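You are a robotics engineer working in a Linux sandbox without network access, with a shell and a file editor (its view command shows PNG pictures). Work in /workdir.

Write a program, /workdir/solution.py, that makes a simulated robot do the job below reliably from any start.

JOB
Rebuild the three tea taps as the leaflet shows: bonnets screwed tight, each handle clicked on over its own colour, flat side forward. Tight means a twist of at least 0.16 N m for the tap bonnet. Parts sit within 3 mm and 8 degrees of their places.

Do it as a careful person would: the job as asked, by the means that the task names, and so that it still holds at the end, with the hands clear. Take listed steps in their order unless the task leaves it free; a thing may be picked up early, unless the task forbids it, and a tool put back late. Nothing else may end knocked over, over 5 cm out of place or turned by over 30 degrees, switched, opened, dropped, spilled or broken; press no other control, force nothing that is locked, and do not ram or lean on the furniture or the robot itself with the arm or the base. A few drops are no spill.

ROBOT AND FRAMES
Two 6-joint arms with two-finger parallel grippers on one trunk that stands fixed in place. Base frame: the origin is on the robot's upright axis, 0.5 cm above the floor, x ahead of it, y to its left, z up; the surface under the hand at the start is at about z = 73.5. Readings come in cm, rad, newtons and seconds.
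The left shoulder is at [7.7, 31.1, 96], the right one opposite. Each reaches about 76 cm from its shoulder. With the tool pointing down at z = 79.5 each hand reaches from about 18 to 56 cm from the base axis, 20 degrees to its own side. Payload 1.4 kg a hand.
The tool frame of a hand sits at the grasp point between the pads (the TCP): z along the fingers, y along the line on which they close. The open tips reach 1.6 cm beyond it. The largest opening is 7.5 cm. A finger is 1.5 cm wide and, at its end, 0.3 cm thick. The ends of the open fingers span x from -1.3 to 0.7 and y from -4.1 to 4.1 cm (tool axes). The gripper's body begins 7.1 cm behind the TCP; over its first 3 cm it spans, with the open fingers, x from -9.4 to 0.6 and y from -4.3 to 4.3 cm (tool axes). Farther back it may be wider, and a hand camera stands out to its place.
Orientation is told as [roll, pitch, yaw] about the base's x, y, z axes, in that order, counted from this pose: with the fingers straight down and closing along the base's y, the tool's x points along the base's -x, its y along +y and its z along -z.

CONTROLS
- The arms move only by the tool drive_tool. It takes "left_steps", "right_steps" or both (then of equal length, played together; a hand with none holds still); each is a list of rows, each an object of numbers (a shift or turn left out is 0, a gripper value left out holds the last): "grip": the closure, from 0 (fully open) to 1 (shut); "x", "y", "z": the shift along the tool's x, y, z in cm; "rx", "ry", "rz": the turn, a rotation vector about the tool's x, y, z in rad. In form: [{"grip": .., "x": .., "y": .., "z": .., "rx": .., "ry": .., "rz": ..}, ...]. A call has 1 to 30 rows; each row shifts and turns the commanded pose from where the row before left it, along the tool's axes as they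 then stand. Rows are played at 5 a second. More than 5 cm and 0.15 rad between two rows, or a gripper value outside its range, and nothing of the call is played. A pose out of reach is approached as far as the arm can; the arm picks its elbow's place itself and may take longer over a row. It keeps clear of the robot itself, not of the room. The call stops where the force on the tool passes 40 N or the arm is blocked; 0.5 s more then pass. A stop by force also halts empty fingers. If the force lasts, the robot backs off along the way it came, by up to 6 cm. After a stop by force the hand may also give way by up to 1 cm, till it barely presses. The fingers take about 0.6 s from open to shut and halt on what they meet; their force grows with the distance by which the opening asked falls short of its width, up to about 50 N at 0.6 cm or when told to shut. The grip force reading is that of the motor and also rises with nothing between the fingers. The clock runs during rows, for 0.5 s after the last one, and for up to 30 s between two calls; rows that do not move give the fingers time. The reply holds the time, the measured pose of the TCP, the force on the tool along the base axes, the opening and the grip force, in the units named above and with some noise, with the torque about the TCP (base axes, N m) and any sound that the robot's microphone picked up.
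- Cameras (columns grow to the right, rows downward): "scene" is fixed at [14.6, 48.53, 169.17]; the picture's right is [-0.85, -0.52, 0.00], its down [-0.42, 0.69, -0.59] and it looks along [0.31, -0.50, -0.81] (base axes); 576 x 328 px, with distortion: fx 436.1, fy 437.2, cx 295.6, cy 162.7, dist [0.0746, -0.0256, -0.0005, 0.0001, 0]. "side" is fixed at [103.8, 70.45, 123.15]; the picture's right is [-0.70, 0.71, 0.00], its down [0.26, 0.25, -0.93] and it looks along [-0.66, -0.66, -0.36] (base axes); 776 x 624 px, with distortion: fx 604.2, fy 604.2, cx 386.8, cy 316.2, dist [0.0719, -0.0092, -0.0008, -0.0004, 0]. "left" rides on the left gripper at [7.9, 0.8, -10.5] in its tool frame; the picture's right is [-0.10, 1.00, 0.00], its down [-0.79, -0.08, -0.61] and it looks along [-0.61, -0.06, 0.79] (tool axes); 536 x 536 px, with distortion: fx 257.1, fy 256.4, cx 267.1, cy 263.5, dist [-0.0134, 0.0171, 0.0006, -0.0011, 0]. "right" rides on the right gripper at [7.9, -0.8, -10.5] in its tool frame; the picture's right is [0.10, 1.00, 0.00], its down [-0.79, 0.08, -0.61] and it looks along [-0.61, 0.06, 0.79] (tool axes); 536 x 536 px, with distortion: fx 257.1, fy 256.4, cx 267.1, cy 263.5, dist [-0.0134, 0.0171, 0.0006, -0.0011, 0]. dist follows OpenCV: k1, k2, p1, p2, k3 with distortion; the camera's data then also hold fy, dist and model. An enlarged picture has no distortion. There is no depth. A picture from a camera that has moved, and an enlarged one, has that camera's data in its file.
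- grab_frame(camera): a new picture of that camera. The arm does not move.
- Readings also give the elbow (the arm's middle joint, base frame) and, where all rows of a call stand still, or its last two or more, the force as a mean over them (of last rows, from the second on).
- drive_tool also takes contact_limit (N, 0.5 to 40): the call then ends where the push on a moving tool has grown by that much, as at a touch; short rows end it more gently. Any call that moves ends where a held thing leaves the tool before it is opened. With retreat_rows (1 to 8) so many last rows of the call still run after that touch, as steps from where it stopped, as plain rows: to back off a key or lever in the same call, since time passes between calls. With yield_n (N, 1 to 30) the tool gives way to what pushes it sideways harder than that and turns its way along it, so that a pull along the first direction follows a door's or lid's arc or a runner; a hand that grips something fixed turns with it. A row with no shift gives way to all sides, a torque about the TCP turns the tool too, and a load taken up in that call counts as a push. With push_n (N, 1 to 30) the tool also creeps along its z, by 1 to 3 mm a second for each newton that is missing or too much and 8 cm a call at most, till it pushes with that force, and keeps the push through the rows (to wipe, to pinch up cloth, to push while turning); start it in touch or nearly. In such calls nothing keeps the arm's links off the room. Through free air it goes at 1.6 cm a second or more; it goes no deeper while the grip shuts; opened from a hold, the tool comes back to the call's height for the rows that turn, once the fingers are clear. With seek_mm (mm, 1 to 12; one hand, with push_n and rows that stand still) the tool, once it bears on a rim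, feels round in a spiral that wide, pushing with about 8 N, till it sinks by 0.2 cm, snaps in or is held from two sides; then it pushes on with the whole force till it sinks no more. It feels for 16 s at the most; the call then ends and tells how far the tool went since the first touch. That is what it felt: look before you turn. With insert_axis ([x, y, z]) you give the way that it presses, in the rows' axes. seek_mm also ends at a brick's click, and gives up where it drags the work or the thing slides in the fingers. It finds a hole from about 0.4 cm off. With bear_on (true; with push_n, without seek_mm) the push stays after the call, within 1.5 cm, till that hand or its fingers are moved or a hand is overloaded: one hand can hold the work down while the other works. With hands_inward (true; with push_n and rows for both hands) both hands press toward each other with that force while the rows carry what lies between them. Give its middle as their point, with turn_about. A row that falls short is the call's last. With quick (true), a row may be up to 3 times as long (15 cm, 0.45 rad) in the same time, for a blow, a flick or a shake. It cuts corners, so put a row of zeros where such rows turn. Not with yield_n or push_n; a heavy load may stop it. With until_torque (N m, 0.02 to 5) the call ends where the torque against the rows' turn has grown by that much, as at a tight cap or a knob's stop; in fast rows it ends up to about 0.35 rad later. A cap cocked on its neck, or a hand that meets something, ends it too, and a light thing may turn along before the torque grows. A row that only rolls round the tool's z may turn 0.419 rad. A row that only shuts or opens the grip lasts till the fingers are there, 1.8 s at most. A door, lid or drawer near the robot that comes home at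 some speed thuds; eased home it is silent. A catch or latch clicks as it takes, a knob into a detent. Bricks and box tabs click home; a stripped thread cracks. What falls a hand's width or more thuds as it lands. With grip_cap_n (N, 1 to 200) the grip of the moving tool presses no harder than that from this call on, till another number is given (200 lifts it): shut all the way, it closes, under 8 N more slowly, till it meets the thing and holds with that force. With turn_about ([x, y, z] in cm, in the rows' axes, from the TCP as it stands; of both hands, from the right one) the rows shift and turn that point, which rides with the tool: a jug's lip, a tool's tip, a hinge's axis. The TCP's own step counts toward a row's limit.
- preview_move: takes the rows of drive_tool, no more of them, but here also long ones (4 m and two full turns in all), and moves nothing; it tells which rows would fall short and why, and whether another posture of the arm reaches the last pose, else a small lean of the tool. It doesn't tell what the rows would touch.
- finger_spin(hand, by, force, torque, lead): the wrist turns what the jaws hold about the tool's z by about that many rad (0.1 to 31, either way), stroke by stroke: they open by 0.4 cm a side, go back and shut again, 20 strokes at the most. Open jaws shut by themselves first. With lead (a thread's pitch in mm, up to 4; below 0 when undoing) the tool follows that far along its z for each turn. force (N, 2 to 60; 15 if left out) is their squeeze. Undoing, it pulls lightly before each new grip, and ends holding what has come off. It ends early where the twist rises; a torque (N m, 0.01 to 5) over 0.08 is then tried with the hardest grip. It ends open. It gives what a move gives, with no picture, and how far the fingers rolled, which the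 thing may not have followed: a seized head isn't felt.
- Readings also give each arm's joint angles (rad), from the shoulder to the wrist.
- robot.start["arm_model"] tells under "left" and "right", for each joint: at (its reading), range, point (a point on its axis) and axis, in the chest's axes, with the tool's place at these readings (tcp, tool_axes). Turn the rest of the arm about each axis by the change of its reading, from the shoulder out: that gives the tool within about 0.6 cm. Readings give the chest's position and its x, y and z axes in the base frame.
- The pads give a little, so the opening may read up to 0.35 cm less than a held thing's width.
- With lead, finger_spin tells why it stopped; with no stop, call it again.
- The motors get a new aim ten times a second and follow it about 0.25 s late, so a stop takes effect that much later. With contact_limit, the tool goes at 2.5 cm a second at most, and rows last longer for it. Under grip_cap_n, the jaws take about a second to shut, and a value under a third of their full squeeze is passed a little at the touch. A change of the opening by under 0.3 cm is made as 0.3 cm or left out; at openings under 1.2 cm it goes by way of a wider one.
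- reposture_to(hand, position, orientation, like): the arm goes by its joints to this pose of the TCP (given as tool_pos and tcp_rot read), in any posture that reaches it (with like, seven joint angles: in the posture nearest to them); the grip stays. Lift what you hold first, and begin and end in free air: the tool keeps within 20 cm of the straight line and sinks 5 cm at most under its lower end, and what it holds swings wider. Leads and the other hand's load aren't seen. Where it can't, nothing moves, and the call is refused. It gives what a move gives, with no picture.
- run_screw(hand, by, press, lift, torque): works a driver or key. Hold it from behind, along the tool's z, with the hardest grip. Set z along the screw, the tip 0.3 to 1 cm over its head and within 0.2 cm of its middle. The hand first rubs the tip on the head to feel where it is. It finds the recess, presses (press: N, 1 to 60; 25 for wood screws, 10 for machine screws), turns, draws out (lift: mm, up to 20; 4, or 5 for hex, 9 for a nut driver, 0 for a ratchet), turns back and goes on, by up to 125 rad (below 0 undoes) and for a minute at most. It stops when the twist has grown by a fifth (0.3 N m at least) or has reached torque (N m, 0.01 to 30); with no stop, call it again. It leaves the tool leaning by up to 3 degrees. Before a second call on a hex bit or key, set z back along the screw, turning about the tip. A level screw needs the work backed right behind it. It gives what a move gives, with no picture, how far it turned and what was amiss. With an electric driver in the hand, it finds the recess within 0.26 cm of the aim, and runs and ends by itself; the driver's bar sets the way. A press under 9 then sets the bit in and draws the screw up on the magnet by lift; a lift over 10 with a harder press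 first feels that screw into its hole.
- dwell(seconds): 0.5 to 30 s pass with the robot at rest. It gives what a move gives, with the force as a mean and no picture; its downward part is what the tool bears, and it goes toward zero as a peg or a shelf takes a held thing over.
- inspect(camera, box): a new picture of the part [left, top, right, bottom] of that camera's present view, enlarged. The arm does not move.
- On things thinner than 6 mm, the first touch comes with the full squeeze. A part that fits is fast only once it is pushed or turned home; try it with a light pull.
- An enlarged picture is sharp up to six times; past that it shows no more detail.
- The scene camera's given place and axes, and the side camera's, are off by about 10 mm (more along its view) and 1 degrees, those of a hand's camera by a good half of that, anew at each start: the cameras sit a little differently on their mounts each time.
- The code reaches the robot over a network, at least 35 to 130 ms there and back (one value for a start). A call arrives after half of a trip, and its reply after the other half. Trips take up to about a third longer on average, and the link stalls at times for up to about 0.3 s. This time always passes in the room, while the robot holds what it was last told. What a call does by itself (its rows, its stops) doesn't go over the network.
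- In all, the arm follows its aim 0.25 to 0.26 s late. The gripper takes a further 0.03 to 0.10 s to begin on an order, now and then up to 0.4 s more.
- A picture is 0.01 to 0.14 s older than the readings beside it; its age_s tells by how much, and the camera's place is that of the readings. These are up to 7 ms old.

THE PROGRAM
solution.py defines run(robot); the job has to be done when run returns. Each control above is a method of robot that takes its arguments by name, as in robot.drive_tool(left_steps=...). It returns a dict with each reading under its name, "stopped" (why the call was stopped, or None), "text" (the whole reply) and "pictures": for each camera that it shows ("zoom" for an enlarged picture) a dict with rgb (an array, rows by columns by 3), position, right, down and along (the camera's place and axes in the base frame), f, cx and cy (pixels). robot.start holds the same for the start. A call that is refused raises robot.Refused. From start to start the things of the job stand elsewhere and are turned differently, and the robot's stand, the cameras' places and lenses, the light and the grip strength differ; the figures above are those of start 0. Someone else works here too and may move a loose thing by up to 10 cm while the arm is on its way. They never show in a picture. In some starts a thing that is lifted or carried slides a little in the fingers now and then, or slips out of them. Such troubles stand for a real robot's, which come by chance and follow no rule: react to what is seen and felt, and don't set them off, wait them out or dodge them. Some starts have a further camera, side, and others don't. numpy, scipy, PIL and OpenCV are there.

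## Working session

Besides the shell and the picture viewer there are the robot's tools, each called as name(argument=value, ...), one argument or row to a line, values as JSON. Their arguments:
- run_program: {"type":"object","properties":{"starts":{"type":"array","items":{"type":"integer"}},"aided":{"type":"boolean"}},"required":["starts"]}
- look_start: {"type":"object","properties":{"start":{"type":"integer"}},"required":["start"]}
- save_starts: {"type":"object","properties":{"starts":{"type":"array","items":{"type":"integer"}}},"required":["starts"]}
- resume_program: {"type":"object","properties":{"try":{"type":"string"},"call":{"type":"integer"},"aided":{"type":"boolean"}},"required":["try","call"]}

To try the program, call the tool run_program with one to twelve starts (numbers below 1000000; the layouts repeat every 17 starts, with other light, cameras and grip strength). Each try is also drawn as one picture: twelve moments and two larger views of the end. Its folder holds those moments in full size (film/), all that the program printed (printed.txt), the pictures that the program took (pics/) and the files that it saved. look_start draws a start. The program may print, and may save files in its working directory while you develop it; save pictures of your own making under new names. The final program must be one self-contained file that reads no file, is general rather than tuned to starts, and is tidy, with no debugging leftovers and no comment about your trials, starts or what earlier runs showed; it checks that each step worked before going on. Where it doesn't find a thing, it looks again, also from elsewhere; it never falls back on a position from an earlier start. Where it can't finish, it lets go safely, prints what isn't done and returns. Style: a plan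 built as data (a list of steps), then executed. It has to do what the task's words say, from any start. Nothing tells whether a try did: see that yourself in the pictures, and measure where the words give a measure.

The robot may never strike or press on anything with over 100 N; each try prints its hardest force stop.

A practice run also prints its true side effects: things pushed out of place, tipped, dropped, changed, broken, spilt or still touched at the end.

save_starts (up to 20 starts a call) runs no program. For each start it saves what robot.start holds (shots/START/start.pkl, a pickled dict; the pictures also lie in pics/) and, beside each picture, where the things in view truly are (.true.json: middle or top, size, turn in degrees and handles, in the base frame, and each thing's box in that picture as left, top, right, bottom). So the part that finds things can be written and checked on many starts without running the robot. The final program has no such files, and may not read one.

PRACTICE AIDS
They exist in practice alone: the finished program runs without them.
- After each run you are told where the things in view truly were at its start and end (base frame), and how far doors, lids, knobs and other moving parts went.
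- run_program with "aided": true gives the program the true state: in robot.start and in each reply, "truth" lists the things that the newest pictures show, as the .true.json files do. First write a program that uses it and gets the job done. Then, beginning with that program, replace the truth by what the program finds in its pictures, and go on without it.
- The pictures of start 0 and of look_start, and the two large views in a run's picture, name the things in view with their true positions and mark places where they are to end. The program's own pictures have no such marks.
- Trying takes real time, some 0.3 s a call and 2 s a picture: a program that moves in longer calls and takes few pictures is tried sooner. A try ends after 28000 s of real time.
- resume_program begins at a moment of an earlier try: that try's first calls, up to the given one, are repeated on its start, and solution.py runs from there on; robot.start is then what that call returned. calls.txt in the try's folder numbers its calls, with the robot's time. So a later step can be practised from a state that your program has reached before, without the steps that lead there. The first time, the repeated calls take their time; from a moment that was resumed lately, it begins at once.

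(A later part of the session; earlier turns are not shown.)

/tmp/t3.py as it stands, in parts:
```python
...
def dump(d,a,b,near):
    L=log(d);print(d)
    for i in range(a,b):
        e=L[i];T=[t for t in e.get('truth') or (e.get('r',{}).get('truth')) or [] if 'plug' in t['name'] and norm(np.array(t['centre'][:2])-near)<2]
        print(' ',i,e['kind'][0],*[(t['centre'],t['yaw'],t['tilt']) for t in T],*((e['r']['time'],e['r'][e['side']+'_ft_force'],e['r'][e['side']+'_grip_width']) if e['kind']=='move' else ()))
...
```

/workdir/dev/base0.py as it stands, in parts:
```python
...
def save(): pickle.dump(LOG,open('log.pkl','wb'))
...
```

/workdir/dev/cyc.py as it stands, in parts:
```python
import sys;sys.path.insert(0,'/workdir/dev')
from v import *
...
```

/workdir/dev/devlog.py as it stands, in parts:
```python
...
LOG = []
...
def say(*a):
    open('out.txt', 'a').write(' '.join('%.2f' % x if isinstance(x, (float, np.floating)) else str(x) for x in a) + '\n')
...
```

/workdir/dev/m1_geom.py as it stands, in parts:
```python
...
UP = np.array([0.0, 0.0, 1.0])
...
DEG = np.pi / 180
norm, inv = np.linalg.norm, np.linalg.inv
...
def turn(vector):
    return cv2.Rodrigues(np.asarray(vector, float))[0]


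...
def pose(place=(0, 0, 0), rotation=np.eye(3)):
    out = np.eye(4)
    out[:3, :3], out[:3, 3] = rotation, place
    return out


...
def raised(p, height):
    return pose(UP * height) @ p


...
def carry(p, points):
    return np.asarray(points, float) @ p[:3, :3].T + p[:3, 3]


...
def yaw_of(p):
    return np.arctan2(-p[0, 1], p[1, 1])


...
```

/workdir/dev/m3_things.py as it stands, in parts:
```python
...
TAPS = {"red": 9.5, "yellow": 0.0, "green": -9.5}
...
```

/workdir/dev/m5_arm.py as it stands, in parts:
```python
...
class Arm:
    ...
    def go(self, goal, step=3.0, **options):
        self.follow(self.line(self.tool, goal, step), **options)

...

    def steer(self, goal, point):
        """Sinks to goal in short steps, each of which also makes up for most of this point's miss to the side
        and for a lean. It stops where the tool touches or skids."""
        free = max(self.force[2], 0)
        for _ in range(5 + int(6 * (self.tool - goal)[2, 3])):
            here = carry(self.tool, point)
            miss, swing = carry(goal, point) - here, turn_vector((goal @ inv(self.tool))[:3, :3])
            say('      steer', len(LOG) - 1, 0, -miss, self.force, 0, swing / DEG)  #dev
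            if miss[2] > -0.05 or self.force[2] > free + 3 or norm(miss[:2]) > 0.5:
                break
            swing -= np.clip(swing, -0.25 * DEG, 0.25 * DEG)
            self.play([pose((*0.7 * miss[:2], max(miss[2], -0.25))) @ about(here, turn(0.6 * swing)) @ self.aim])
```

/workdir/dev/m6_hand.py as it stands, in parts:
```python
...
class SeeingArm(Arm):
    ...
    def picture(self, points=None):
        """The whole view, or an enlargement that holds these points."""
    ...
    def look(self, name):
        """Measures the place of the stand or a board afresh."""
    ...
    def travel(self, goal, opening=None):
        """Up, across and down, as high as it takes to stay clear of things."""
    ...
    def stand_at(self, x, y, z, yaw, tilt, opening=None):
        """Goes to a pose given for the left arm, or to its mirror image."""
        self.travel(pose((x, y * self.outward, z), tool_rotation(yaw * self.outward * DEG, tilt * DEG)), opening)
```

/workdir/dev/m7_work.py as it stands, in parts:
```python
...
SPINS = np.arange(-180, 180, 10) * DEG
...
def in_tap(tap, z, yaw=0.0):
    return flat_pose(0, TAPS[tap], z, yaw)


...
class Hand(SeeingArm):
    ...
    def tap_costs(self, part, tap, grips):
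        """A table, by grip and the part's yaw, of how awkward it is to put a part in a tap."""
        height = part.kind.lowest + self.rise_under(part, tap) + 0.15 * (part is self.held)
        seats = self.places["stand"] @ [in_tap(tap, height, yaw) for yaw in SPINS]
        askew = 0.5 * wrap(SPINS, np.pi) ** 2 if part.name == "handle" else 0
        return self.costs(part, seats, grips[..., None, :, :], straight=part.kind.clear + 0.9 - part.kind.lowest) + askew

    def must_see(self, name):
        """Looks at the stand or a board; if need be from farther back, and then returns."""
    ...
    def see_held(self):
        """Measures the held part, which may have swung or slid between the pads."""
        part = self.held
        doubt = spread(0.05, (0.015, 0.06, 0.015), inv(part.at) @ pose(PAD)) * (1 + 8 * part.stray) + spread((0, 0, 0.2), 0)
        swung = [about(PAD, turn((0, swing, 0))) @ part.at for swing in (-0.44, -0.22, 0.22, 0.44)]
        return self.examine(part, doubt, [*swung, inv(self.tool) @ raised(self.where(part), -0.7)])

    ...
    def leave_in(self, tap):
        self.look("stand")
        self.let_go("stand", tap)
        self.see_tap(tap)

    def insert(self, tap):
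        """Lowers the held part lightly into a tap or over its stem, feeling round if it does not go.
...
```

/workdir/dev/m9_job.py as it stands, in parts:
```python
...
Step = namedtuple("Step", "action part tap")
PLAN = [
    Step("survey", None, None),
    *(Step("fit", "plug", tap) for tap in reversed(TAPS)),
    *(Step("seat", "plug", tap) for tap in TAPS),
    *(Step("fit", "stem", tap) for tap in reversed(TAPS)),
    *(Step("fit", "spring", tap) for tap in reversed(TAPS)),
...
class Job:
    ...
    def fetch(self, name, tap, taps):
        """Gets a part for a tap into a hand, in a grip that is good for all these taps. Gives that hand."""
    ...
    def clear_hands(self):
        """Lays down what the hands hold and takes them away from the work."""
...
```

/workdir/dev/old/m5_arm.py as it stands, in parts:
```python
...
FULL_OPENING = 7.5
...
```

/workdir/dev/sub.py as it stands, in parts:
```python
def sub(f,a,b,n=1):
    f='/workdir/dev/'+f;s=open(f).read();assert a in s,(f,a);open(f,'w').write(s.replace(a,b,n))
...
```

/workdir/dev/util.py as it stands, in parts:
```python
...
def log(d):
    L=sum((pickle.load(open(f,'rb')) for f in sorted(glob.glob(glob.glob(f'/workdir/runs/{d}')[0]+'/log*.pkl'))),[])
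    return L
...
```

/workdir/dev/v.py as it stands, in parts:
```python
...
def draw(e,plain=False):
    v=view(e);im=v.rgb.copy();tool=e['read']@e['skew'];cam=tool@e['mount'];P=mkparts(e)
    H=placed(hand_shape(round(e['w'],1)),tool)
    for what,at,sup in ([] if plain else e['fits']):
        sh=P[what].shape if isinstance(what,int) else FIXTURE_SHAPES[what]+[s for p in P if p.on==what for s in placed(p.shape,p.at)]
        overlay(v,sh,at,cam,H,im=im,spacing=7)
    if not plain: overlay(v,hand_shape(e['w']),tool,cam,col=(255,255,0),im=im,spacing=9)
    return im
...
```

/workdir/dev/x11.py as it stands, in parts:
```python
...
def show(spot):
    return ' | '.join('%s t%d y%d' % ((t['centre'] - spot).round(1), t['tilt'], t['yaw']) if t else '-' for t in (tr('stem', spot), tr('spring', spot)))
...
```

```bash
cd /workdir; export OMP_NUM_THREADS=1; cat > tmp/t2.py <<'EOF'
import sys;sys.argv=['x','044*'];sys.path.insert(0,'/workdir/dev')
from cyc import *
Y={'361':6,'362':3,'363':3,'364':5,'365':3,'366':2,'369':1,'370':-1}
for r in R:
    W=turn(UP*(yaw_of(r['tool'])+Y[r['run']]*DEG));r['d']=np.subtract(r['spring']['centre'],r['stem']['centre'])@W;r['f']=r['force']@W
    r['mv']=np.subtract(r['spring2']['centre'],r['spring']['centre'])@W if r['ok'] else np.zeros(3)
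for m in('touch','press','drop'):
    G=[r for r in R if r['mode']==m];D=np.array([r['d'] for r in G]);M=np.array([r['miss'] for r in G]);V=np.array([r['mv'] for r in G])
    print(m,'d',D.mean(0),D.std(0),'corr',[np.corrcoef(D[:,k],M[:,k])[0,1].round(2) for k in range(3)],'moved',V.mean(0),V.std(0),'f',np.mean([r['f'] for r in G],0))
for r in R:
    if abs(r['miss'][1])>.115: print(r['run'],r['mode'],r['miss'],r['f'].round(1),r['ok'])
print([(r['f'].round(1)) for r in R if not r['ok']])
EOF
python3 tmp/t2.py
```

```text
touch d [ 0.014 -0.002 -0.255] [0.083 0.058 0.105] corr [np.float64(0.44), np.float64(0.55), np.float64(0.64)] moved [ 0.007  0.001 -0.084] [0.053 0.038 0.124] f [0.466 0.043 0.514]
press d [ 0.052  0.014 -0.308] [0.072 0.056 0.054] corr [np.float64(0.3), np.float64(0.45), np.float64(0.27)] moved [ 0.001  0.003 -0.017] [0.029 0.031 0.051] f [0.598 0.024 2.714]
drop d [-0.007  0.004 -0.155] [0.083 0.069 0.126] corr [np.float64(0.37), np.float64(0.59), np.float64(0.71)] moved [ 0.012  0.005 -0.187] [0.058 0.058 0.141] f [0.679 0.059 0.129]
361 touch [-0.006  0.121  0.107] [1.2 0.3 0.6] True
361 press [ 0.142  0.163 -0.4  ] [-1.7  0.1  4.3] False
363 drop [0.029 0.185 0.338] [-0.6 -0.3 -0.6] True
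364 press [-0.074 -0.132 -0.401] [-1.   0.5  0.6] True
366 press [ 0.043  0.131 -0.017] [-1.5  0.9  3.2] True
369 press [ 0.117  0.167 -0.146] [ 0.6 -0.1  0.9] False
370 drop [-0.135 -0.126  0.073] [-3.7 -1.1 -0.3] True
[array([ 1.2, -0. ,  0.6]), array([-1.7,  0.1,  4.3]), array([0.4, 0.7, 1.9]), array([-0.5,  0.3, -0.3]), array([-1.7, -0.4,  0.2]), array([ 0.6, -0.1,  0.9]), array([-2.8, -0.2,  0.2]), array([ 1.2, -0.6,  0.8])]
```

```bash
cd /workdir; sed -n 1,175p dev/m4_vision.py
```

```text
from m3_things import *  #dev

# ---------------------------------------------------------------- fitting shapes to pictures

Sight = namedtuple("Sight", "view camera others")


class Fit(namedtuple("Fit", "pose support count")):
    """A shape's pose, the share of its edges that the picture shows there, and how many points they have."""

    @property
    def merit(self):
        return self.support * min(self.count / 60, 1)


class View:
    """A picture without distortion. The camera's frame is right, down, along."""

    def __init__(self, picture):
        self.rgb = np.asarray(picture["rgb"])
        self.f, self.centre = picture["f"], np.array([picture["cx"], picture["cy"]]) - 0.3
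        self.size = np.array(self.rgb.shape[1::-1])
        axes = np.array([picture["right"], picture["down"], picture["along"]]).T
        self.stated = pose(picture["position"], Rotation.from_matrix(axes).as_matrix())
        self.smooth = cv2.GaussianBlur(self.rgb.astype(np.float32), (0, 0), 0.7)
        self.slopes = [cv2.Sobel(self.smooth, -1, *order, scale=0.125) for order in ((1, 0), (0, 1))]

    def project(self, points):
        return self.f * points[..., :2] / np.maximum(points[..., 2:], 1e-3) + self.centre

    def rays(self, pixels):
        flat = (np.asarray(pixels, float) - self.centre) / self.f
        return unit(np.concatenate([flat, np.ones_like(flat[..., :1])], -1))

    def shows(self, pixels, border=2):
        return ((pixels > border) & (pixels < self.size - 1 - border)).all(-1)

    def strength(self, pixels, normals, tints):
        """For a row of pixels per edge: the slope across that edge, and how much it looks like it."""
        gx, gy, rgb = (cv2.remap(image, pixels.astype(np.float32), None, cv2.INTER_LINEAR)
                       for image in (*self.slopes, self.smooth))
        nx, ny = normals[:, 0, None, None], normals[:, 1, None, None]
        across = gx * nx + gy * ny
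        size, sideways = norm(across, axis=2) + 1e-6, norm(gy * nx - gx * ny, axis=2)
        fading = np.maximum(*(np.einsum("ijk,ik->ij", unit(across / level), -unit(tints)) for level in (1, rgb + 10)))
        sense = np.where(tints.any(1)[:, None], np.clip(fading * 5 + 0.3, 0, 1), 1)
        straight = np.clip(1.5 - 2 * sideways / size, 0, 1)
        return size, sense * straight * size ** 2 / (size ** 2 + 25) * (0.7 + 0.3 * size / (size + 25))


class Trace:
    """The edges of a shape at a pose as one sight should show them."""

    def __init__(self, shape, at, sight, spacing):
        self.view, lens = sight.view, inv(sight.camera) @ at
        rows = edges_of(shape, inv(lens)[:3, 3], spacing / self.view.f, placed(sight.others, inv(at)))
        rows = rows[self.view.shows(self.view.project(carry(lens, rows[:, :3])), 3)]
        self.places, self.tints = rows[:, :3], rows[:, 9:]
        points = carry(lens, self.places)
        self.pixels = self.view.project(points)
        plane = np.cross(points, rows[:, 3:6] @ lens[:3, :3].T)
        plane *= np.where((plane * (rows[:, 6:9] @ lens[:3, :3].T)).sum(1, keepdims=True) < 0, -1, 1)
        plane /= norm(plane[:, :2], axis=1, keepdims=True) + 1e-12
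        self.normals = plane[:, :2]
        pull = plane @ lens[:3, :3] * self.view.f / points[:, 2:]
        self.jacobian = np.c_[pull, np.cross(self.places, pull)]

    def profile(self, reach):
        offsets = np.arange(-reach, reach + 1.0)
        pixels = self.pixels[:, None] + self.normals[:, None] * offsets[:, None]
        return self.view.strength(pixels, self.normals, self.tints)

    def peaks(self, reach):
        """Offsets (px, outward) and scores of the picture's edges that lie across each edge."""
        size, score = self.profile(reach)
        before, here, after = size[:, :-2], size[:, 1:-1], size[:, 2:]
        score = score[:, 1:-1] * ((here >= before) & (here > after))
        nearby = cv2.dilate(size, np.ones((1, 9)))[:, 1:-1]
        offsets = np.arange(1 - reach, reach) + (0.5 * (after - before) / (2 * here - before - after + 1e-9)).clip(-1, 1)
        return offsets, score * np.clip(3 * here / nearby - 0.3, 0, 1)


def refine(shape, guess, cov, sights, start=None, blurs=(5, 3, 1.6, 1.0), spacing=4):
    """Pulls a shape's edges onto the pictures' edges, from coarse to fine; guess and cov are the prior."""
    at, prior = guess if start is None else start, inv(cov)
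    for blur in blurs:
        traces = [t for t in (Trace(shape, at, sight, spacing) for sight in sights) if len(t.pixels)]
        if not traces:
            return Fit(guess, 0.0, 0)
        offsets, scores = (np.vstack(part) for part in zip(*(t.peaks(int(3 * blur + 4)) for t in traces)))
        jacobian = np.vstack([t.jacobian for t in traces])
        gone, step = to_twist(inv(guess) @ at), np.zeros(6)
        for width in np.linspace(1.2, 0.8, 6) * blur:
            weights = scores * np.exp(-0.5 * ((offsets - (jacobian @ step)[:, None]) / width) ** 2)
            total = weights.sum(1)
            target = (weights * offsets).sum(1) / (total + 1e-9)
            trust = total / (total + 0.3) / (1.5 * width) ** 2
            information = jacobian.T @ (jacobian * trust[:, None]) + prior
            step = np.linalg.solve(information, jacobian.T @ (trust * target) - prior @ gone)
        at = at @ from_twist(step)
    near = np.exp(-0.5 * ((offsets - (jacobian @ step)[:, None]) / 1.2) ** 2)
    return Fit(at, float((scores * near).max(1).mean()), len(jacobian))


def slide(shape, guess, sight, reach, best=3):
    """Poses that best overlay the picture when the shape's image slides by up to reach pixels."""
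    trace = Trace(shape, guess, sight, 6)
    if len(trace.pixels) < 8:
        return []
    pick = slice(None, None, 1 + len(trace.pixels) // 400)
    line = np.arange(-reach, reach + 1, 2.0)
    shifts = np.dstack(np.meshgrid(line, line)).reshape(-1, 2)
    score = sight.view.strength(trace.pixels[pick, None] + shifts, trace.normals[pick], trace.tints[pick])[1]
    score = cv2.GaussianBlur(score.mean(0).reshape(len(line), -1), (0, 0), 1.0)
    tops = np.where(score == cv2.dilate(score, np.ones((3, 3))), score, 0).ravel()
    middle = trace.pixels.mean(0)
    swings = [align(sight.view.rays(middle), sight.view.rays(middle + shifts[k])) for k in np.argsort(-tops)[:best]]
    return [sight.camera @ pose(rotation=swing) @ inv(sight.camera) @ guess for swing in swings]


def locate(shape, guess, cov, sight, reach):
    """The best fit of a shape whose image may lie up to reach pixels from the guess."""
    def merit(fit):
        gone = to_twist(inv(guess) @ fit.pose)
        return fit.support - 0.015 * np.sqrt(gone @ inv(cov) @ gone)

    fits = [refine(shape, guess, cov, [sight], start, spacing=6) for start in [guess, *slide(shape, guess, sight, reach)]]
    return refine(shape, guess, cov, [sight], max(fits, key=merit).pose, (2, 1.2, 0.8))


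def sweep(shape, rests, cells, sight, slack):
    """Tries a shape in each of its rests on each spot of each cell (a cluster of spots), and gives the best pose
    for each rest and cell, the likeliest first. An edge counts if it is within slack pixels."""
    view, lens, tint = sight.view, inv(sight.camera), np.array([TINTS[shape[0][0].tint]], float)
    grid, ways = np.dstack(np.meshgrid(*(np.arange(0, size, 2) for size in view.size))), np.arange(16) * np.pi / 8
    maps = [view.strength(grid, np.array([[np.cos(way), np.sin(way)]]), tint)[1] for way in ways]
    maps = np.array([cv2.blur(cv2.dilate(one, np.ones((int(slack) | 1,) * 2)), (3, 3)) for one in maps])
    found = []
    for spots, rest in itertools.product(cells, rests):
        trace = Trace(shape, pose(spots.mean(0)) @ rest, sight._replace(others=()), 6)
        outline = (trace.tints == tint).all(1)
        if outline.sum() > 12:
            shifts = view.project(carry(lens, spots)) - view.project(carry(lens, spots.mean(0)))
            x, y = ((trace.pixels[outline, None] + shifts + 1).clip(0, view.size - 1) / 2).astype(int).T
            way = np.round(np.arctan2(*trace.normals[outline].T[::-1]) / ways[1]).astype(int)
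            scores = maps[way, y, x].mean(1)
            found.append((scores.max(), pose(spots[scores.argmax()]) @ rest))
    return [at for _, at in sorted(found, key=lambda pair: -pair[0])]


def chroma(rgb):
    """Colour apart from brightness."""
    return (rgb - rgb.mean(-1, keepdims=True)) / (rgb.mean(-1, keepdims=True) + 25)


def match_pattern(sight, pattern, z, yaws, best=3):
    """Level poses at which a flat pattern of (xs, ys, tint) patches best matches the picture."""
    cells = np.moveaxis(np.mgrid[15:90:0.5, -65:65:0.5, z:z + 1:2][..., 0], 0, -1)
    pixels = sight.view.project(carry(inv(sight.camera), cells))
    seen = chroma(cv2.remap(sight.view.smooth, pixels.astype(np.float32), None, cv2.INTER_LINEAR))
    inside = sight.view.shows(pixels)
    seen[~inside] = np.median(seen[inside], axis=0)
    spots, scores = np.moveaxis(np.mgrid[-18:18.1:0.5, -18:18.1:0.5], 0, -1), []
    for yaw in yaws:
        x, y = np.moveaxis(spots @ turn(UP * yaw)[:2, :2], -1, 0)
        mask, model = np.zeros(x.shape, bool), np.zeros(x.shape + (3,))
        for xs, ys, tint in pattern:
            within = (xs[0] < x) & (x < xs[1]) & (ys[0] < y) & (y < ys[1])
            mask[within], model[within] = True, TINTS[tint]
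        model[mask] -= model[mask].mean(0)
        agreement = sum(cv2.filter2D(seen[..., k], -1, model[..., k]) for k in range(3)) / norm(model)
        variance = cv2.filter2D(seen ** 2, -1, mask * 1.0) - cv2.filter2D(seen, -1, mask * 1.0) ** 2 / mask.sum()
        scores.append(agreement / np.sqrt(variance.sum(-1) + 0.01 * mask.sum()))
    scores, found = np.array(scores), []
    for _ in range(best):
```

```bash
cd /workdir; cp -r dev tmp/dev_before_watch; python3 - <<'EOF'
import sys;sys.path.insert(0,'dev')
from sub import *
sub('dev/m5_arm.py','self.force[2] > free + 3 or','self.force[2] > free + touch or',1)
sub('dev/m5_arm.py','def steer(self, goal, point):','def steer(self, goal, point, touch=3.0):',1)
EOF
cat > dev/x13.py <<'EOF'
# experiment: landings of the spring seen by both cameras
BUDGET = 1300
PLAN[:] = [s for s in PLAN if s.part in (None, 'plug', 'stem')] + [Step('cycle', 'spring', None)]
_rng = np.random.default_rng()
def cycle(self, *_):
    OUT = []
    for k, tap in enumerate(reversed(TAPS)):
      try:
        hand = self.fetch('spring', tap, [tap]); part = hand.held
        other = next(h for h in self.hands if h is not hand)
        x, y, z = carry(other.places['stand'], (0, TAPS[tap], 10))
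        near = _rng.random() < 0.5
        px, py = (x - 13, y * other.outward + 15) if near else (36, 25)
        other.stand_at(px, py, z + 9, np.arctan2(y * other.outward - py, x - px) / DEG, 25, FULL_OPENING)
        other.must_see('stand')
        def shots():
            for h in (hand, other): h.picture(carry(h.places['stand'] @ in_tap(tap, 0), [7.5 * UP, 13 * UP]))
            return len(LOG) - 2
        hand.travel(hand.places['stand'] @ in_tap(tap, 16, SPINS[hand.tap_costs(part, tap, inv(part.at)).argmin()]) @ inv(part.at)); hand.look('stand')
        OUT.append(dict(tap=tap, near=near, n=-1, call=shots()))
        seat = hand.insert(tap)
        for n in range(9):
            off = _rng.normal(0, 0.07, 3) * (1, 0.6, 0) * (0 < n < 8)
            hand.look('stand')
            goal = pose(turn(UP * yaw_of(hand.tool)) @ off) @ hand.places['stand'] @ seat @ inv(part.at)
            first = len(LOG)
            hand.steer(raised(goal, -0.35), carry(part.at, part.middle), 1.8)
            OUT.append(dict(tap=tap, near=near, n=n, first=first, off=off, call=shots(), force=hand.force)); _pk.dump(OUT, open('cyc.pkl', 'wb'))
            hand.see_held()
            if n < 8:
                for height in (1.6, 1.1): hand.go(raised(goal, height), step=0.3, learn=0.25)
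        hand.leave_in(tap)
      except Trouble as t:
        say('TROUBLE', len(LOG) - 1, t); self.clear_hands()
Job.cycle = cycle
Job.survey = functools.cache(Job.survey)
EOF
cat dev/sub.py; python3 dev/build.py x13.py; grep -n "touch" dev/m5_arm.py
```

```text
def sub(f,a,b,n=1):
    f='/workdir/dev/'+f;s=open(f).read();assert a in s,(f,a);open(f,'w').write(s.replace(a,b,n))
def cut(f,a,b,new):
    p='/workdir/dev/'+f;s=open(p).read();i=s.index(a);j=s.index(b,i) if b else len(s);open(p,'w').write(s[:i]+new+s[j:])
188:        and for a lean. It stops where the tool touches or skids."""Traceback (most recent call last):
  File "<stdin>", line 3, in <module>
  File "/workdir/dev/sub.py", line 2, in sub
    f='/workdir/dev/'+f;s=open(f).read();assert a in s,(f,a);open(f,'w').write(s.replace(a,b,n))
                          ~~~~^^^
FileNotFoundError: [Errno 2] No such file or directory: '/workdir/dev/dev/m5_arm.py'
```

```bash
cd /workdir; python3 - <<'EOF'
import sys;sys.path.insert(0,'dev')
from sub import *
sub('m5_arm.py','self.force[2] > free + 3 or','self.force[2] > free + touch or',1)
sub('m5_arm.py','def steer(self, goal, point):','def steer(self, goal, point, touch=3.0):',1)
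EOF
python3 dev/build.py x13.py; grep -c "touch" solution.py
```

```text
3
```

run_program(
  starts=[363,369,370,361,368],
  aided=true,
)

```text
start 363: the program ran to its end; ended at 903 s after 941 calls; force stops 0; side effects: none; picture: runs/045_start363/film.png
truly, at the start (base frame, cm): rubber seat plug middle [38.6, 32.7, 75.2], turned -70.0 degrees; white stem middle [44.3, 34.7, 75.9], turned -70.0 degrees; steel spring middle [49.9, 36.7, 75.2], turned -70.0 degrees; rubber seat plug middle [40.4, 27.5, 75.2], turned -70.0 degrees; white stem middle [46.1, 29.5, 75.9], turned -70.0 degrees; steel spring middle [51.7, 31.5, 75.2], turned -70.0 degrees; rubber seat plug middle [42.3, 22.3, 75.2], turned -70.0 degrees; white stem middle [47.9, 24.3, 75.9], turned -70.0 degrees; steel spring middle [53.6, 26.3, 75.2], turned -70.0 degrees; tap bonnet middle [44.8, -21.1, 75.3], turned -93.0 degrees; red tap handle middle [54.0, -27.0, 77.0], turned -93.0 degrees; tap bonnet middle [44.5, -26.6, 75.3], turned -93.0 degrees; yellow tap handle middle [53.8, -32.5, 77.0], turned -93.0 degrees; tap bonnet middle [44.3, -32.1, 75.3], turned -93.0 degrees; green tap handle middle [54.3, -21.5, 77.0], turned -93.0 degrees; blue drain board middle [46.1, 29.5, 73.6], turned -70.0 degrees
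truly, at the end (base frame, cm): rubber seat plug middle [48.1, 9.3, 81.0], turned -119.0 degrees; white stem middle [48.1, 9.4, 83.7], turned -153.0 degrees; steel spring middle [48.2, 9.3, 83.3], turned -140.0 degrees; rubber seat plug middle [48.6, -0.1, 81.1], turned -108.0 degrees; white stem middle [48.7, -0.2, 83.7], turned -119.0 degrees; steel spring middle [49.2, -9.7, 83.3], turned -137.0 degrees; rubber seat plug middle [49.1, -9.6, 81.0], turned -92.0 degrees; white stem middle [49.1, -9.6, 83.7], turned -109.0 degrees; steel spring middle [48.8, -0.3, 83.4], turned -125.0 degrees; tap bonnet middle [44.8, -21.1, 75.3], turned -93.0 degrees; red tap handle middle [54.0, -27.0, 77.0], turned -93.0 degrees; tap bonnet middle [44.5, -26.6, 75.3], turned -93.0 degrees; yellow tap handle middle [53.8, -32.5, 77.0], turned -93.0 degrees; tap bonnet middle [44.3, -32.1, 75.3], turned -93.0 degrees; green tap handle middle [54.3, -21.5, 77.0], turned -93.0 degrees; blue drain board middle [46.1, 29.5, 73.6], turned -70.0 degrees

start 369: the program ran to its end; ended at 762 s after 820 calls; force stops 1, the hardest at 40 N; side effects: none; picture: runs/045_start369/film.png
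truly, at the start (base frame, cm): rubber seat plug middle [53.2, 30.0, 76.0], turned -73.0 degrees; white stem middle [58.9, 31.8, 76.7], turned -73.0 degrees; steel spring middle [64.7, 33.6, 76.0], turned -73.0 degrees; rubber seat plug middle [54.9, 24.8, 76.0], turned -73.0 degrees; white stem middle [60.6, 26.6, 76.7], turned -73.0 degrees; steel spring middle [66.3, 28.4, 76.0], turned -73.0 degrees; rubber seat plug middle [56.5, 19.5, 76.0], turned -73.0 degrees; white stem middle [62.2, 21.3, 76.7], turned -73.0 degrees; steel spring middle [68.0, 23.1, 76.0], turned -73.0 degrees; tap bonnet middle [37.6, -25.7, 76.1], turned -89.0 degrees; red tap handle middle [47.2, -31.1, 77.8], turned -89.0 degrees; tap bonnet middle [37.7, -31.2, 76.1], turned -89.0 degrees; yellow tap handle middle [47.2, -36.6, 77.8], turned -89.0 degrees; tap bonnet middle [37.7, -36.7, 76.1], turned -89.0 degrees; green tap handle middle [47.1, -25.6, 77.8], turned -89.0 degrees; blue peg board middle [42.7, -31.1, 74.7], turned -89.0 degrees
truly, at the end (base frame, cm): rubber seat plug middle [50.5, -2.8, 81.8], turned -118.0 degrees; white stem middle [50.5, -2.8, 84.5], turned -128.0 degrees; steel spring middle [50.2, 6.9, 84.1], turned -139.0 degrees; rubber seat plug middle [50.7, -12.2, 81.9], turned -114.0 degrees; white stem middle [50.8, -12.3, 84.5], turned -126.0 degrees; steel spring middle [50.9, -12.4, 84.2], turned -119.0 degrees; rubber seat plug middle [50.3, 6.8, 81.8], turned -90.0 degrees; white stem middle [50.3, 6.8, 84.5], turned -103.0 degrees; steel spring middle [67.9, 23.1, 76.0], turned -73.0 degrees; tap bonnet middle [37.6, -25.7, 76.1], turned -89.0 degrees; red tap handle middle [47.2, -31.1, 77.8], turned -89.0 degrees; tap bonnet middle [37.7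, -31.2, 76.1], turned -89.0 degrees; yellow tap handle middle [47.2, -36.6, 77.8], turned -89.0 degrees; tap bonnet middle [37.7, -36.7, 76.1], turned -89.0 degrees; green tap handle middle [47.1, -25.6, 77.8], turned -89.0 degrees; blue peg board middle [42.7, -31.1, 74.7], turned -89.0 degrees

start 370: the program ran to its end; ended at 950 s after 1021 calls; force stops 3, the hardest at 51 N; side effects: tap manifold is still touched; picture: runs/045_start370/film.png
truly, at the start (base frame, cm): rubber seat plug middle [47.9, 24.7, 75.8], turned -61.0 degrees; white stem middle [53.2, 27.6, 76.4], turned -61.0 degrees; steel spring middle [58.4, 30.5, 75.8], turned -61.0 degrees; rubber seat plug middle [50.6, 19.9, 75.8], turned -61.0 degrees; white stem middle [55.9, 22.8, 76.4], turned -61.0 degrees; steel spring middle [61.1, 25.7, 75.8], turned -61.0 degrees; rubber seat plug middle [53.3, 15.1, 75.8], turned -61.0 degrees; white stem middle [58.5, 18.0, 76.4], turned -61.0 degrees; steel spring middle [63.8, 20.9, 75.8], turned -61.0 degrees; tap bonnet middle [52.0, -22.4, 75.9], turned -89.0 degrees; red tap handle middle [61.7, -27.7, 77.6], turned -89.0 degrees; tap bonnet middle [52.2, -27.9, 75.9], turned -89.0 degrees; yellow tap handle middle [61.8, -33.2, 77.6], turned -89.0 degrees; tap bonnet middle [52.3, -33.4, 75.9], turned -89.0 degrees; green tap handle middle [61.5, -22.2, 77.6], turned -89.0 degrees; kitchen roll middle [62.4, 45.3, 85.1], turned -91.0 degrees
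truly, at the end (base frame, cm): rubber seat plug middle [52.1, 5.0, 81.6], turned -67.0 degrees; white stem middle [51.9, -4.6, 84.2], turned -99.0 degrees; steel spring middle [51.8, -14.2, 83.9], turned -112.0 degrees; rubber seat plug middle [51.9, -4.6, 81.6], turned -82.0 degrees; white stem middle [52.1, 5.0, 84.2], turned -101.0 degrees; steel spring middle [52.0, -4.6, 83.9], turned -120.0 degrees; rubber seat plug middle [51.7, -14.0, 81.6], turned -92.0 degrees; white stem middle [51.8, -14.1, 84.2], turned -94.0 degrees; steel spring middle [52.2, 4.9, 83.9], turned -121.0 degrees; tap bonnet middle [52.0, -22.4, 75.9], turned -89.0 degrees; red tap handle middle [61.7, -27.7, 77.6], turned -89.0 degrees; tap bonnet middle [52.2, -27.9, 75.9], turned -89.0 degrees; yellow tap handle middle [61.8, -33.2, 77.6], turned -89.0 degrees; tap bonnet middle [52.3, -33.4, 75.9], turned -89.0 degrees; green tap handle middle [61.5, -22.2, 77.6], turned -89.0 degrees; blue drain board middle [55.8, 22.8, 74.2], turned -61.0 degrees

start 361: the program ran to its end; ended at 1253 s after 1148 calls; force stops 1, the hardest at 40 N; side effects: none; picture: runs/045_start361/film.png
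truly, at the start (base frame, cm): rubber seat plug middle [44.4, 37.3, 76.6], turned -79.0 degrees; white stem middle [50.3, 38.4, 77.3], turned -79.0 degrees; steel spring middle [56.2, 39.6, 76.6], turned -79.0 degrees; rubber seat plug middle [45.5, 31.9, 76.6], turned -79.0 degrees; white stem middle [51.3, 33.0, 77.3], turned -79.0 degrees; steel spring middle [57.2, 34.2, 76.6], turned -79.0 degrees; rubber seat plug middle [46.5, 26.5, 76.6], turned -79.0 degrees; white stem middle [52.4, 27.6, 77.3], turned -79.0 degrees; steel spring middle [58.3, 28.8, 76.6], turned -79.0 degrees; tap bonnet middle [43.3, -18.2, 76.7], turned -71.0 degrees; red tap handle middle [54.0, -20.3, 78.4], turned -71.0 degrees; tap bonnet middle [45.1, -23.4, 76.7], turned -71.0 degrees; yellow tap handle middle [55.9, -25.5, 78.4], turned -71.0 degrees; tap bonnet middle [46.9, -28.6, 76.7], turned -71.0 degrees; green tap handle middle [52.2, -15.1, 78.4], turned -71.0 degrees; kitchen roll middle [54.7, 55.2, 85.9], turned -83.0 degrees
truly, at the end (base frame, cm): rubber seat plug middle [49.9, 13.9, 82.4], turned -124.0 degrees; white stem middle [51.2, 15.8, 75.6], turned 135.0 degrees; steel spring middle [49.8, 14.0, 84.4], turned -101.0 degrees; rubber seat plug middle [51.0, 4.5, 82.5], turned -123.0 degrees; white stem middle [51.1, 4.4, 85.1], turned -126.0 degrees; steel spring middle [52.1, -5.0, 84.7], turned -133.0 degrees; rubber seat plug middle [52.0, -5.0, 82.4], turned -109.0 degrees; white stem middle [52.0, -5.0, 85.1], turned -127.0 degrees; steel spring middle [51.1, 4.4, 84.7], turned -122.0 degrees; tap bonnet middle [43.3, -18.2, 76.7], turned -71.0 degrees; red tap handle middle [54.0, -20.3, 78.4], turned -71.0 degrees; tap bonnet middle [45.1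, -23.4, 76.7], turned -71.0 degrees; yellow tap handle middle [55.9, -25.5, 78.4], turned -71.0 degrees; tap bonnet middle [46.9, -28.6, 76.7], turned -71.0 degrees; green tap handle middle [52.2, -15.1, 78.4], turned -71.0 degrees; blue drain board middle [51.3, 33.0, 75.0], turned -79.0 degrees
Giving up on a step: the stem needs another grip
Not done: fit red stem

start 368: the program ran to its end; ended at 934 s after 972 calls; force stops 0; side effects: none; picture: runs/045_start368/film.png
truly, at the start (base frame, cm): rubber seat plug middle [54.9, 26.5, 76.6], turned -97.0 degrees; white stem middle [60.9, 25.8, 77.3], turned -97.0 degrees; steel spring middle [66.9, 25.1, 76.6], turned -97.0 degrees; rubber seat plug middle [54.3, 21.0, 76.6], turned -97.0 degrees; white stem middle [60.3, 20.3, 77.3], turned -97.0 degrees; steel spring middle [66.2, 19.6, 76.6], turned -97.0 degrees; rubber seat plug middle [53.7, 15.6, 76.6], turned -97.0 degrees; white stem middle [59.6, 14.9, 77.3], turned -97.0 degrees; steel spring middle [65.6, 14.2, 76.6], turned -97.0 degrees; tap bonnet middle [41.5, -29.1, 76.7], turned -113.0 degrees; red tap handle middle [48.1, -37.9, 78.4], turned -113.0 degrees; tap bonnet middle [39.4, -34.2, 76.7], turned -113.0 degrees; yellow tap handle middle [46.0, -42.9, 78.4], turned -113.0 degrees; tap bonnet middle [37.2, -39.2, 76.7], turned -113.0 degrees; green tap handle middle [50.3, -32.8, 78.4], turned -113.0 degrees; blue peg board middle [44.0, -36.1, 75.3], turned -113.0 degrees
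truly, at the end (base frame, cm): rubber seat plug middle [50.3, -6.2, 82.4], turned -134.0 degrees; white stem middle [49.5, -15.6, 85.1], turned 86.0 degrees; steel spring middle [49.5, -15.6, 84.7], turned -11.0 degrees; rubber seat plug middle [51.1, 3.2, 82.4], turned -175.0 degrees; white stem middle [50.4, -6.3, 85.1], turned -125.0 degrees; steel spring middle [50.4, -6.3, 84.7], turned -134.0 degrees; rubber seat plug middle [49.6, -15.7, 82.4], turned -105.0 degrees; white stem middle [51.1, 3.3, 85.1], turned 57.0 degrees; steel spring middle [51.1, 3.2, 84.7], turned -119.0 degrees; tap bonnet middle [41.5, -29.1, 76.7], turned -113.0 degrees; red tap handle middle [48.1, -37.9, 78.4], turned -113.0 degrees; tap bonnet middle [39.4, -34.2, 76.7], turned -113.0 degrees; yellow tap handle middle [46.0, -42.9, 78.4], turned -113.0 degrees; tap bonnet middle [37.2, -39.2, 76.7], turned -113.0 degrees; green tap handle middle [50.3, -32.8, 78.4], turned -113.0 degrees; blue peg board middle [44.0, -36.1, 75.3], turned -113.0 degrees
```

```bash
cd /workdir; export OMP_NUM_THREADS=1; python3 dev/rec.py '045*' 230 | cut -c1-250; grep -h "!!\|TROUBLE\|REFUSED" runs/045_start370/out.txt runs/045_start369/out.txt | cut -c1-220
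```

```text
== 361
396 fit stem r: <411 stem slipped out fingers> ?ste [1@425 .57 96°] [10@462 .60 99°] l3/188/11. <491 stem needs another grip> l3/188/11. <525 fingers missed stem> l3/188/11. FORCE533 <533 arm stopped on its way> l3/188/11. <567 st
== 363
== 368
== 369
434 cycle spring N: <612 spring not where> ?spr [1@634 .49 1°] l6/28/0.4 FORCE806
== 370
113 fit plug r: <118 plug not where> ?plu [1@132 .78 1°] l0/28/0.1
TROUBLE 118 the plug is not where it was
   !! 1006 926.20 stopped in row 5 (left hand): the force on the tool passed its limit at 50 N (the readings are from after the stop); the commanded pose is now the measured one None
   !! 1015 945.30 stopped in row 8 (left hand): the force on the tool passed its limit at 47 N (the readings are from after the stop); the commanded pose is now the measured one None
   !! 1017 947.60 stopped in row 5 (left hand): the force on the tool passed its limit at 51 N (the readings are from after the stop); the commanded pose is now the measured one None
TROUBLE 612 the spring is not where it was
   !! 806 740.20 stopped in row 8 (left hand): the force on the tool passed its limit at 40 N (the readings are from after the stop); the commanded pose is now the measured one None
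```

```bash
cd /workdir; python3 -c "
from PIL import Image
import glob
f=sorted(glob.glob('runs/045_start370/film/*'));print(f[-3:])
ims=[Image.open(x).convert('RGB') for x in f[-2:]]
ims=[i.resize((700,int(700*i.size[1]/i.size[0]))) for i in ims]
M=Image.new('RGB',(1400,max(i.size[1] for i in ims)))
[M.paste(i,(700*k,0)) for k,i in enumerate(ims)];M.save('tmp/a.png')"
```

```text
['runs/045_start370/film/09_714s.png', 'runs/045_start370/film/10_834s.png', 'runs/045_start370/film/11_950s.png']
```

View /workdir/tmp/a.png

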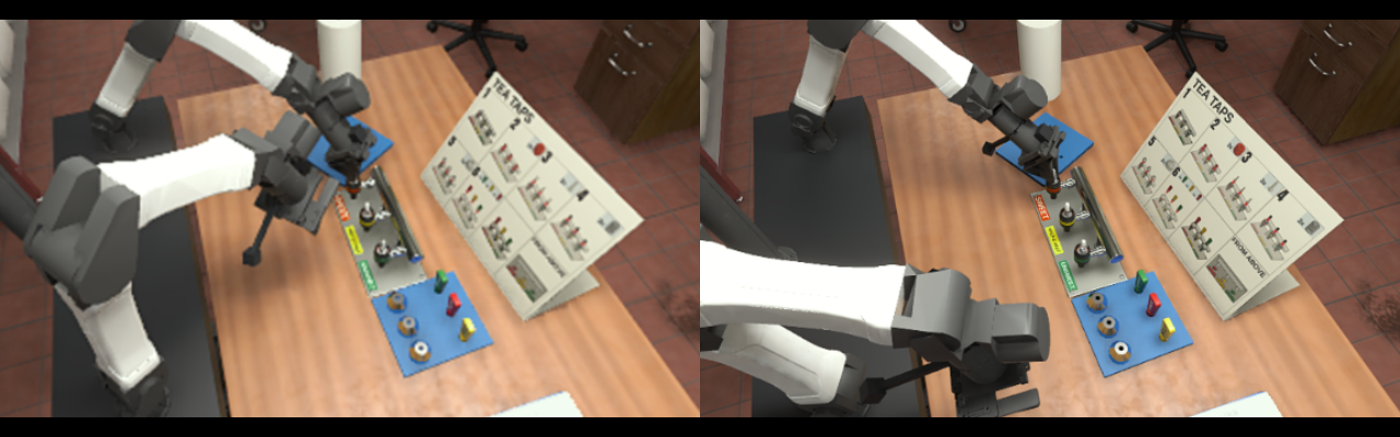

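```bash
cd /workdir; export OMP_NUM_THREADS=1; cat > dev/mv.py <<'EOF'
"""mv.py RUN a b: pad in the stand frame, lead, force, opening"""
import sys;sys.path.insert(0,'/workdir/dev')
from v import *
L=log(sys.argv[1]);a,b=map(int,sys.argv[2:4]);P={}
for i,e in enumerate(L[:b+1]):
    if e['kind']=='pic': P[e['side']]=e['places'].get('stand');continue
    if i<a: continue
    t=e['read']@e['skew'];r=e['r'];s=e['side']
    print(i,s[0],carry(inv(P[s])@t,(-.1,0,1.25)).round(2),'lead',(e['aim']-e['read'])[:3,3].round(2),'f',r[s+'_ft_force'],'w',r[s+'_grip_width'],(r['stopped'] or '')[:18],r.get('heard') or '')
EOF
python3 dev/mv.py 045_start370 995 1020; echo; python3 dev/mv.py 045_start369 797 814
```

```text
995 l [ 0.1   9.34 10.19] lead [-0.75  0.24 -1.55] f [-0.6, 1.1, 3.2] w 1.73  
996 l [ 0.1   9.34 10.19] lead [-0.75  0.24 -1.55] f [-0.4, 2.0, 3.3] w 1.73  
997 l [ 0.22  9.45 10.57] lead [ 0.08 -0.28  4.03] f [15.1, -9.0, -15.1] w 1.77  
1001 l [ 0.17  9.36 10.01] lead [-0.05 -0.13  0.39] f [4.0, -2.0, -4.9] w 1.77  
1002 l [0.15 9.32 9.97] lead [-0.03 -0.09  0.43] f [4.6, -2.4, -4.4] w 1.77  
1003 l [0.15 9.32 9.97] lead [-0.03 -0.09  0.43] f [4.5, -2.3, -3.9] w 1.77  
1004 l [ 0.18  9.48 10.39] lead [ 0.03 -0.3   5.55] f [19.3, -12.4, -22.9] w 1.84  
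1005 l [ 0.22  9.46 10.05] lead [-0.01 -0.27  5.89] f [3.8, -2.3, -4.6] w 1.84  
1006 l [ 0.19  9.49 10.15] lead [-26.07  32.41  12.46] f [0.0, 0.0, 0.2] w 1.9 stopped in row 5 ( 
1007 r [-15.08  -3.88  17.57] lead [0.15 0.05 0.17] f [0.8, 0.7, 0.0] w 7.51  
1008 r [-15.08  -3.88  17.57] lead [0.15 0.05 0.17] f [-0.6, 0.4, -0.4] w 7.51  
1009 r [-15.41  -4.12  22.62] lead [0.37 0.25 0.76] f [-0.3, -0.5, -1.0] w 7.51  
1010 r [-15.39  -4.11  22.59] lead [0.35 0.24 0.79] f [-0.1, -0.5, 0.9] w 7.51  
1011 r [-28.89 -32.92  22.51] lead [-0.3  -0.06 -0.02] f [1.1, 0.9, 0.5] w 7.51  
1012 l [ 0.16  9.5  10.12] lead [-0.03 -0.11  0.19] f [0.8, -1.6, 0.0] w 1.87  
1013 l [ 0.16  9.5  10.12] lead [-0.03 -0.12  0.18] f [2.2, -1.1, -3.0] w 1.9  
1014 l [ 0.16  9.5  10.12] lead [-0.03 -0.12  0.18] f [3.3, -2.2, -2.3] w 1.9  
1015 l [ 0.18  9.49 10.16] lead [ 0.01 -0.12  5.99] f [1.7, 0.5, -1.8] w 1.94 stopped in row 8 ( 
1016 l [ 0.13  9.44 10.08] lead [-0.02 -0.06  0.07] f [0.8, -0.1, -0.4] w 1.94  
1017 l [ 0.21  9.47 10.18] lead [-26.11  32.47  12.37] f [1.2, 0.9, -1.4] w 1.94 stopped in row 5 ( 
1018 r [-28.78 -32.97  22.52] lead [-0.04  0.01  0.01] f [0.0, -0.2, -0.3] w 7.51  
1019 r [-28.78 -32.97  22.52] lead [-0.04  0.01  0.01] f [-1.0, -1.7, 0.0] w 7.51  
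1020 r [-28.52 -33.08  22.87] lead [-0.18  0.04  0.13] f [-1.7, 0.5, -0.2] w 7.51  

797 l [ 0.14  9.42 10.6 ] lead [ 0.17 -0.1   4.26] f [6.8, -4.1, -19.1] w 1.84  
801 l [ 0.19  9.38 10.08] lead [ 0.07 -0.05  0.57] f [2.7, -0.7, -5.3] w 1.84  
802 l [ 0.17  9.39 10.07] lead [ 0.08 -0.06  0.58] f [1.8, -1.3, -3.6] w 1.84  
803 l [ 0.17  9.39 10.07] lead [ 0.08 -0.06  0.58] f [2.1, -1.5, -3.7] w 1.84  
804 l [ 0.1   9.43 10.34] lead [ 0.2  -0.12  5.94] f [7.3, -4.7, -26.3] w 1.84  
805 l [ 0.22  9.41 10.11] lead [ 0.08 -0.09  6.17] f [2.3, 0.6, -3.1] w 1.84  
806 l [ 2.37  9.62 13.15] lead [-26.61  30.65   9.4 ] f [1.0, -1.6, -0.5] w 2.54 stopped in row 8 ( 
807 r [-12.34  -5.57  17.28] lead [0.04 0.05 0.01] f [0.7, 1.9, -0.1] w 7.51  
808 r [-12.34  -5.57  17.27] lead [0.04 0.05 0.02] f [1.8, 0.9, -0.6] w 7.51  
809 r [-12.77  -5.87  22.14] lead [0.44 0.31 0.82] f [0.1, -0.1, -0.9] w 7.51  
810 r [-12.78  -5.87  22.11] lead [0.46 0.32 0.85] f [-0.1, 0.6, 0.2] w 7.51  
811 r [-24.06 -35.37  21.87] lead [-0.51 -0.19 -0.09] f [0.2, -0.5, 1.1] w 7.51  
812 l [ 0.43  9.91 11.36] lead [ 1.95 -0.26  2.1 ] f [0.6, 0.4, 0.0] w 1.94  
813 l [ 0.4   9.86 11.34] lead [ 1.97 -0.2   2.12] f [-1.0, 1.1, -0.6] w 2.94  
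814 l [-1.33 10.12 14.03] lead [ 1.75 -0.25  3.48] f [-0.9, 0.3, -1.5] w 2.94  
```

```bash
cd /workdir; export OMP_NUM_THREADS=1; cat > dev/land.py <<'EOF'
import sys;sys.path.insert(0,'/workdir/dev')
from v import *
import pickle
R=[]
for d in sorted(glob.glob('/workdir/runs/'+sys.argv[1])):
    L=log(d.split('/')[-1]);s=''
    for r in pickle.load(open(d+'/cyc.pkl','rb')):
        r['run']=d[-3:];r['pics']=L[r['call']:r['call']+2];e=r['pics'][0];tool=e['read']@e['skew'];pad=carry(tool,(-.1,0,1.25));spot=carry(e['places']['stand'],(0,TAPS[r['tap']],10))
        TT=e['truth']+r['pics'][1]['truth']
        r['T']={n:next((t for t in TT if n in t['name'] and norm((spot-t['centre'])*(1,1,.5))<2.5),None) for n in('plug','stem','spring')}
        if not r['T']['stem']: continue
        R.append(r)
        if r['n']<0: s+='\n%s %s '%(r['run'],r['tap'][0]);continue
        r['moves']=L[r['first']:r['call']]
        s+=' %.1f/%d/%.0fN/%d'%(carry(inv(e['places']['stand']),pad)[2],round(10*(r['T']['spring']['centre'][2]-r['T']['stem']['centre'][2]+.3)),r['force'][2],r['call']-r['first'])
    print(s,end='')
pickle.dump(R,open('/workdir/tmp/land.pkl','wb'))
G=[r for r in R if r['n']==0][::2][:6]
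show([draw(r['pics'][1],True) for r in G],cols=3,h=420,labels=[(r['run'],r['near']) for r in G])
EOF
python3 dev/land.py '045*'
```

```text
361 g  10.7/0/3N/10 10.8/0/5N/7 10.8/-1/3N/6 10.7/-1/4N/7 10.7/-1/3N/8 10.8/0/3N/7 10.8/-1/3N/7 10.7/-1/4N/6 10.8/-1/4N/6
361 y  10.6/0/4N/6 10.6/-1/2N/6 10.6/0/4N/6 10.5/-1/4N/8 10.5/0/5N/9 10.5/-1/3N/6 10.6/-1/4N/6 10.6/-1/6N/7 10.5/-1/3N/5
363 g  10.9/-1/2N/7 10.9/-1/4N/7 10.9/-1/3N/7 10.9/-1/3N/8 10.8/-1/2N/6 10.8/-1/3N/8 10.9/-1/4N/7 10.8/-1/3N/8 10.9/-1/5N/7
363 y  10.7/-1/6N/7 10.6/-1/6N/9 10.7/-1/3N/6 10.6/-1/2N/9 10.6/-1/3N/7 10.5/-1/5N/7 10.6/-1/5N/6 10.7/-1/5N/6 10.5/-1/2N/6
363 r  10.7/0/2N/6 10.7/0/2N/9 10.6/0/5N/7 10.5/0/3N/6 10.5/-1/4N/6 10.5/-1/4N/6 10.5/0/4N/7 10.4/0/6N/8 10.5/-1/3N/5
368 g  10.8/0/3N/7 14.2/16/0N/2 11.6/0/3N/5 11.6/0/2N/7 11.6/-1/2N/9 11.6/0/3N/10 11.6/-1/2N/12 11.6/0/3N/8 11.5/0/4N/16
368 y  10.8/0/6N/7 10.8/-1/3N/7 10.8/0/3N/6 10.8/-1/5N/7 10.8/-1/3N/6 10.8/-1/3N/7 10.8/-1/5N/7 10.8/-1/3N/7 10.8/0/6N/8
368 r  10.5/0/5N/8 10.5/0/5N/8 10.4/0/2N/8 10.4/0/2N/8 10.4/0/4N/7 10.4/0/2N/8 10.4/0/1N/6 10.4/1/5N/4 10.3/0/2N/8
369 g  10.8/-1/2N/3 11.5/6/2N/3 10.8/-1/4N/6 10.8/-1/4N/10 10.8/-1/3N/10 10.9/0/4N/9 10.9/0/3N/4 10.9/0/2N/7 10.8/0/3N/8
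369 r  10.2/-1/2N/9 10.2/0/2N/1 10.4/2/0N/9 10.5/3/1N/6 10.3/0/0N/5 10.4/2/-0N/8 10.5/3/0N/5 10.4/2/1N/7 10.3/1/0N/8
370 g  10.9/-1/3N/6 10.9/-1/2N/11 10.8/-1/3N/8 11.0/-1/4N/6 10.9/0/3N/6 10.9/-1/5N/9 10.8/-1/3N/11 10.9/-1/4N/8 11.0/0/4N/4
370 y  10.7/-1/6N/7 10.6/0/1N/9 10.6/-1/4N/8 10.6/0/-0N/9 10.7/0/4N/10 10.8/-1/3N/2 10.6/-1/1N/12 10.7/-1/4N/8 10.6/-1/3N/9
370 r  10.5/0/3N/8 10.4/-1/3N/8 10.4/0/6N/7 10.3/0/3N/7 10.2/1/4N/10 10.1/1/3N/9 10.1/1/4N/12 10.1/1/2N/10 10.2/1/3N/8
```

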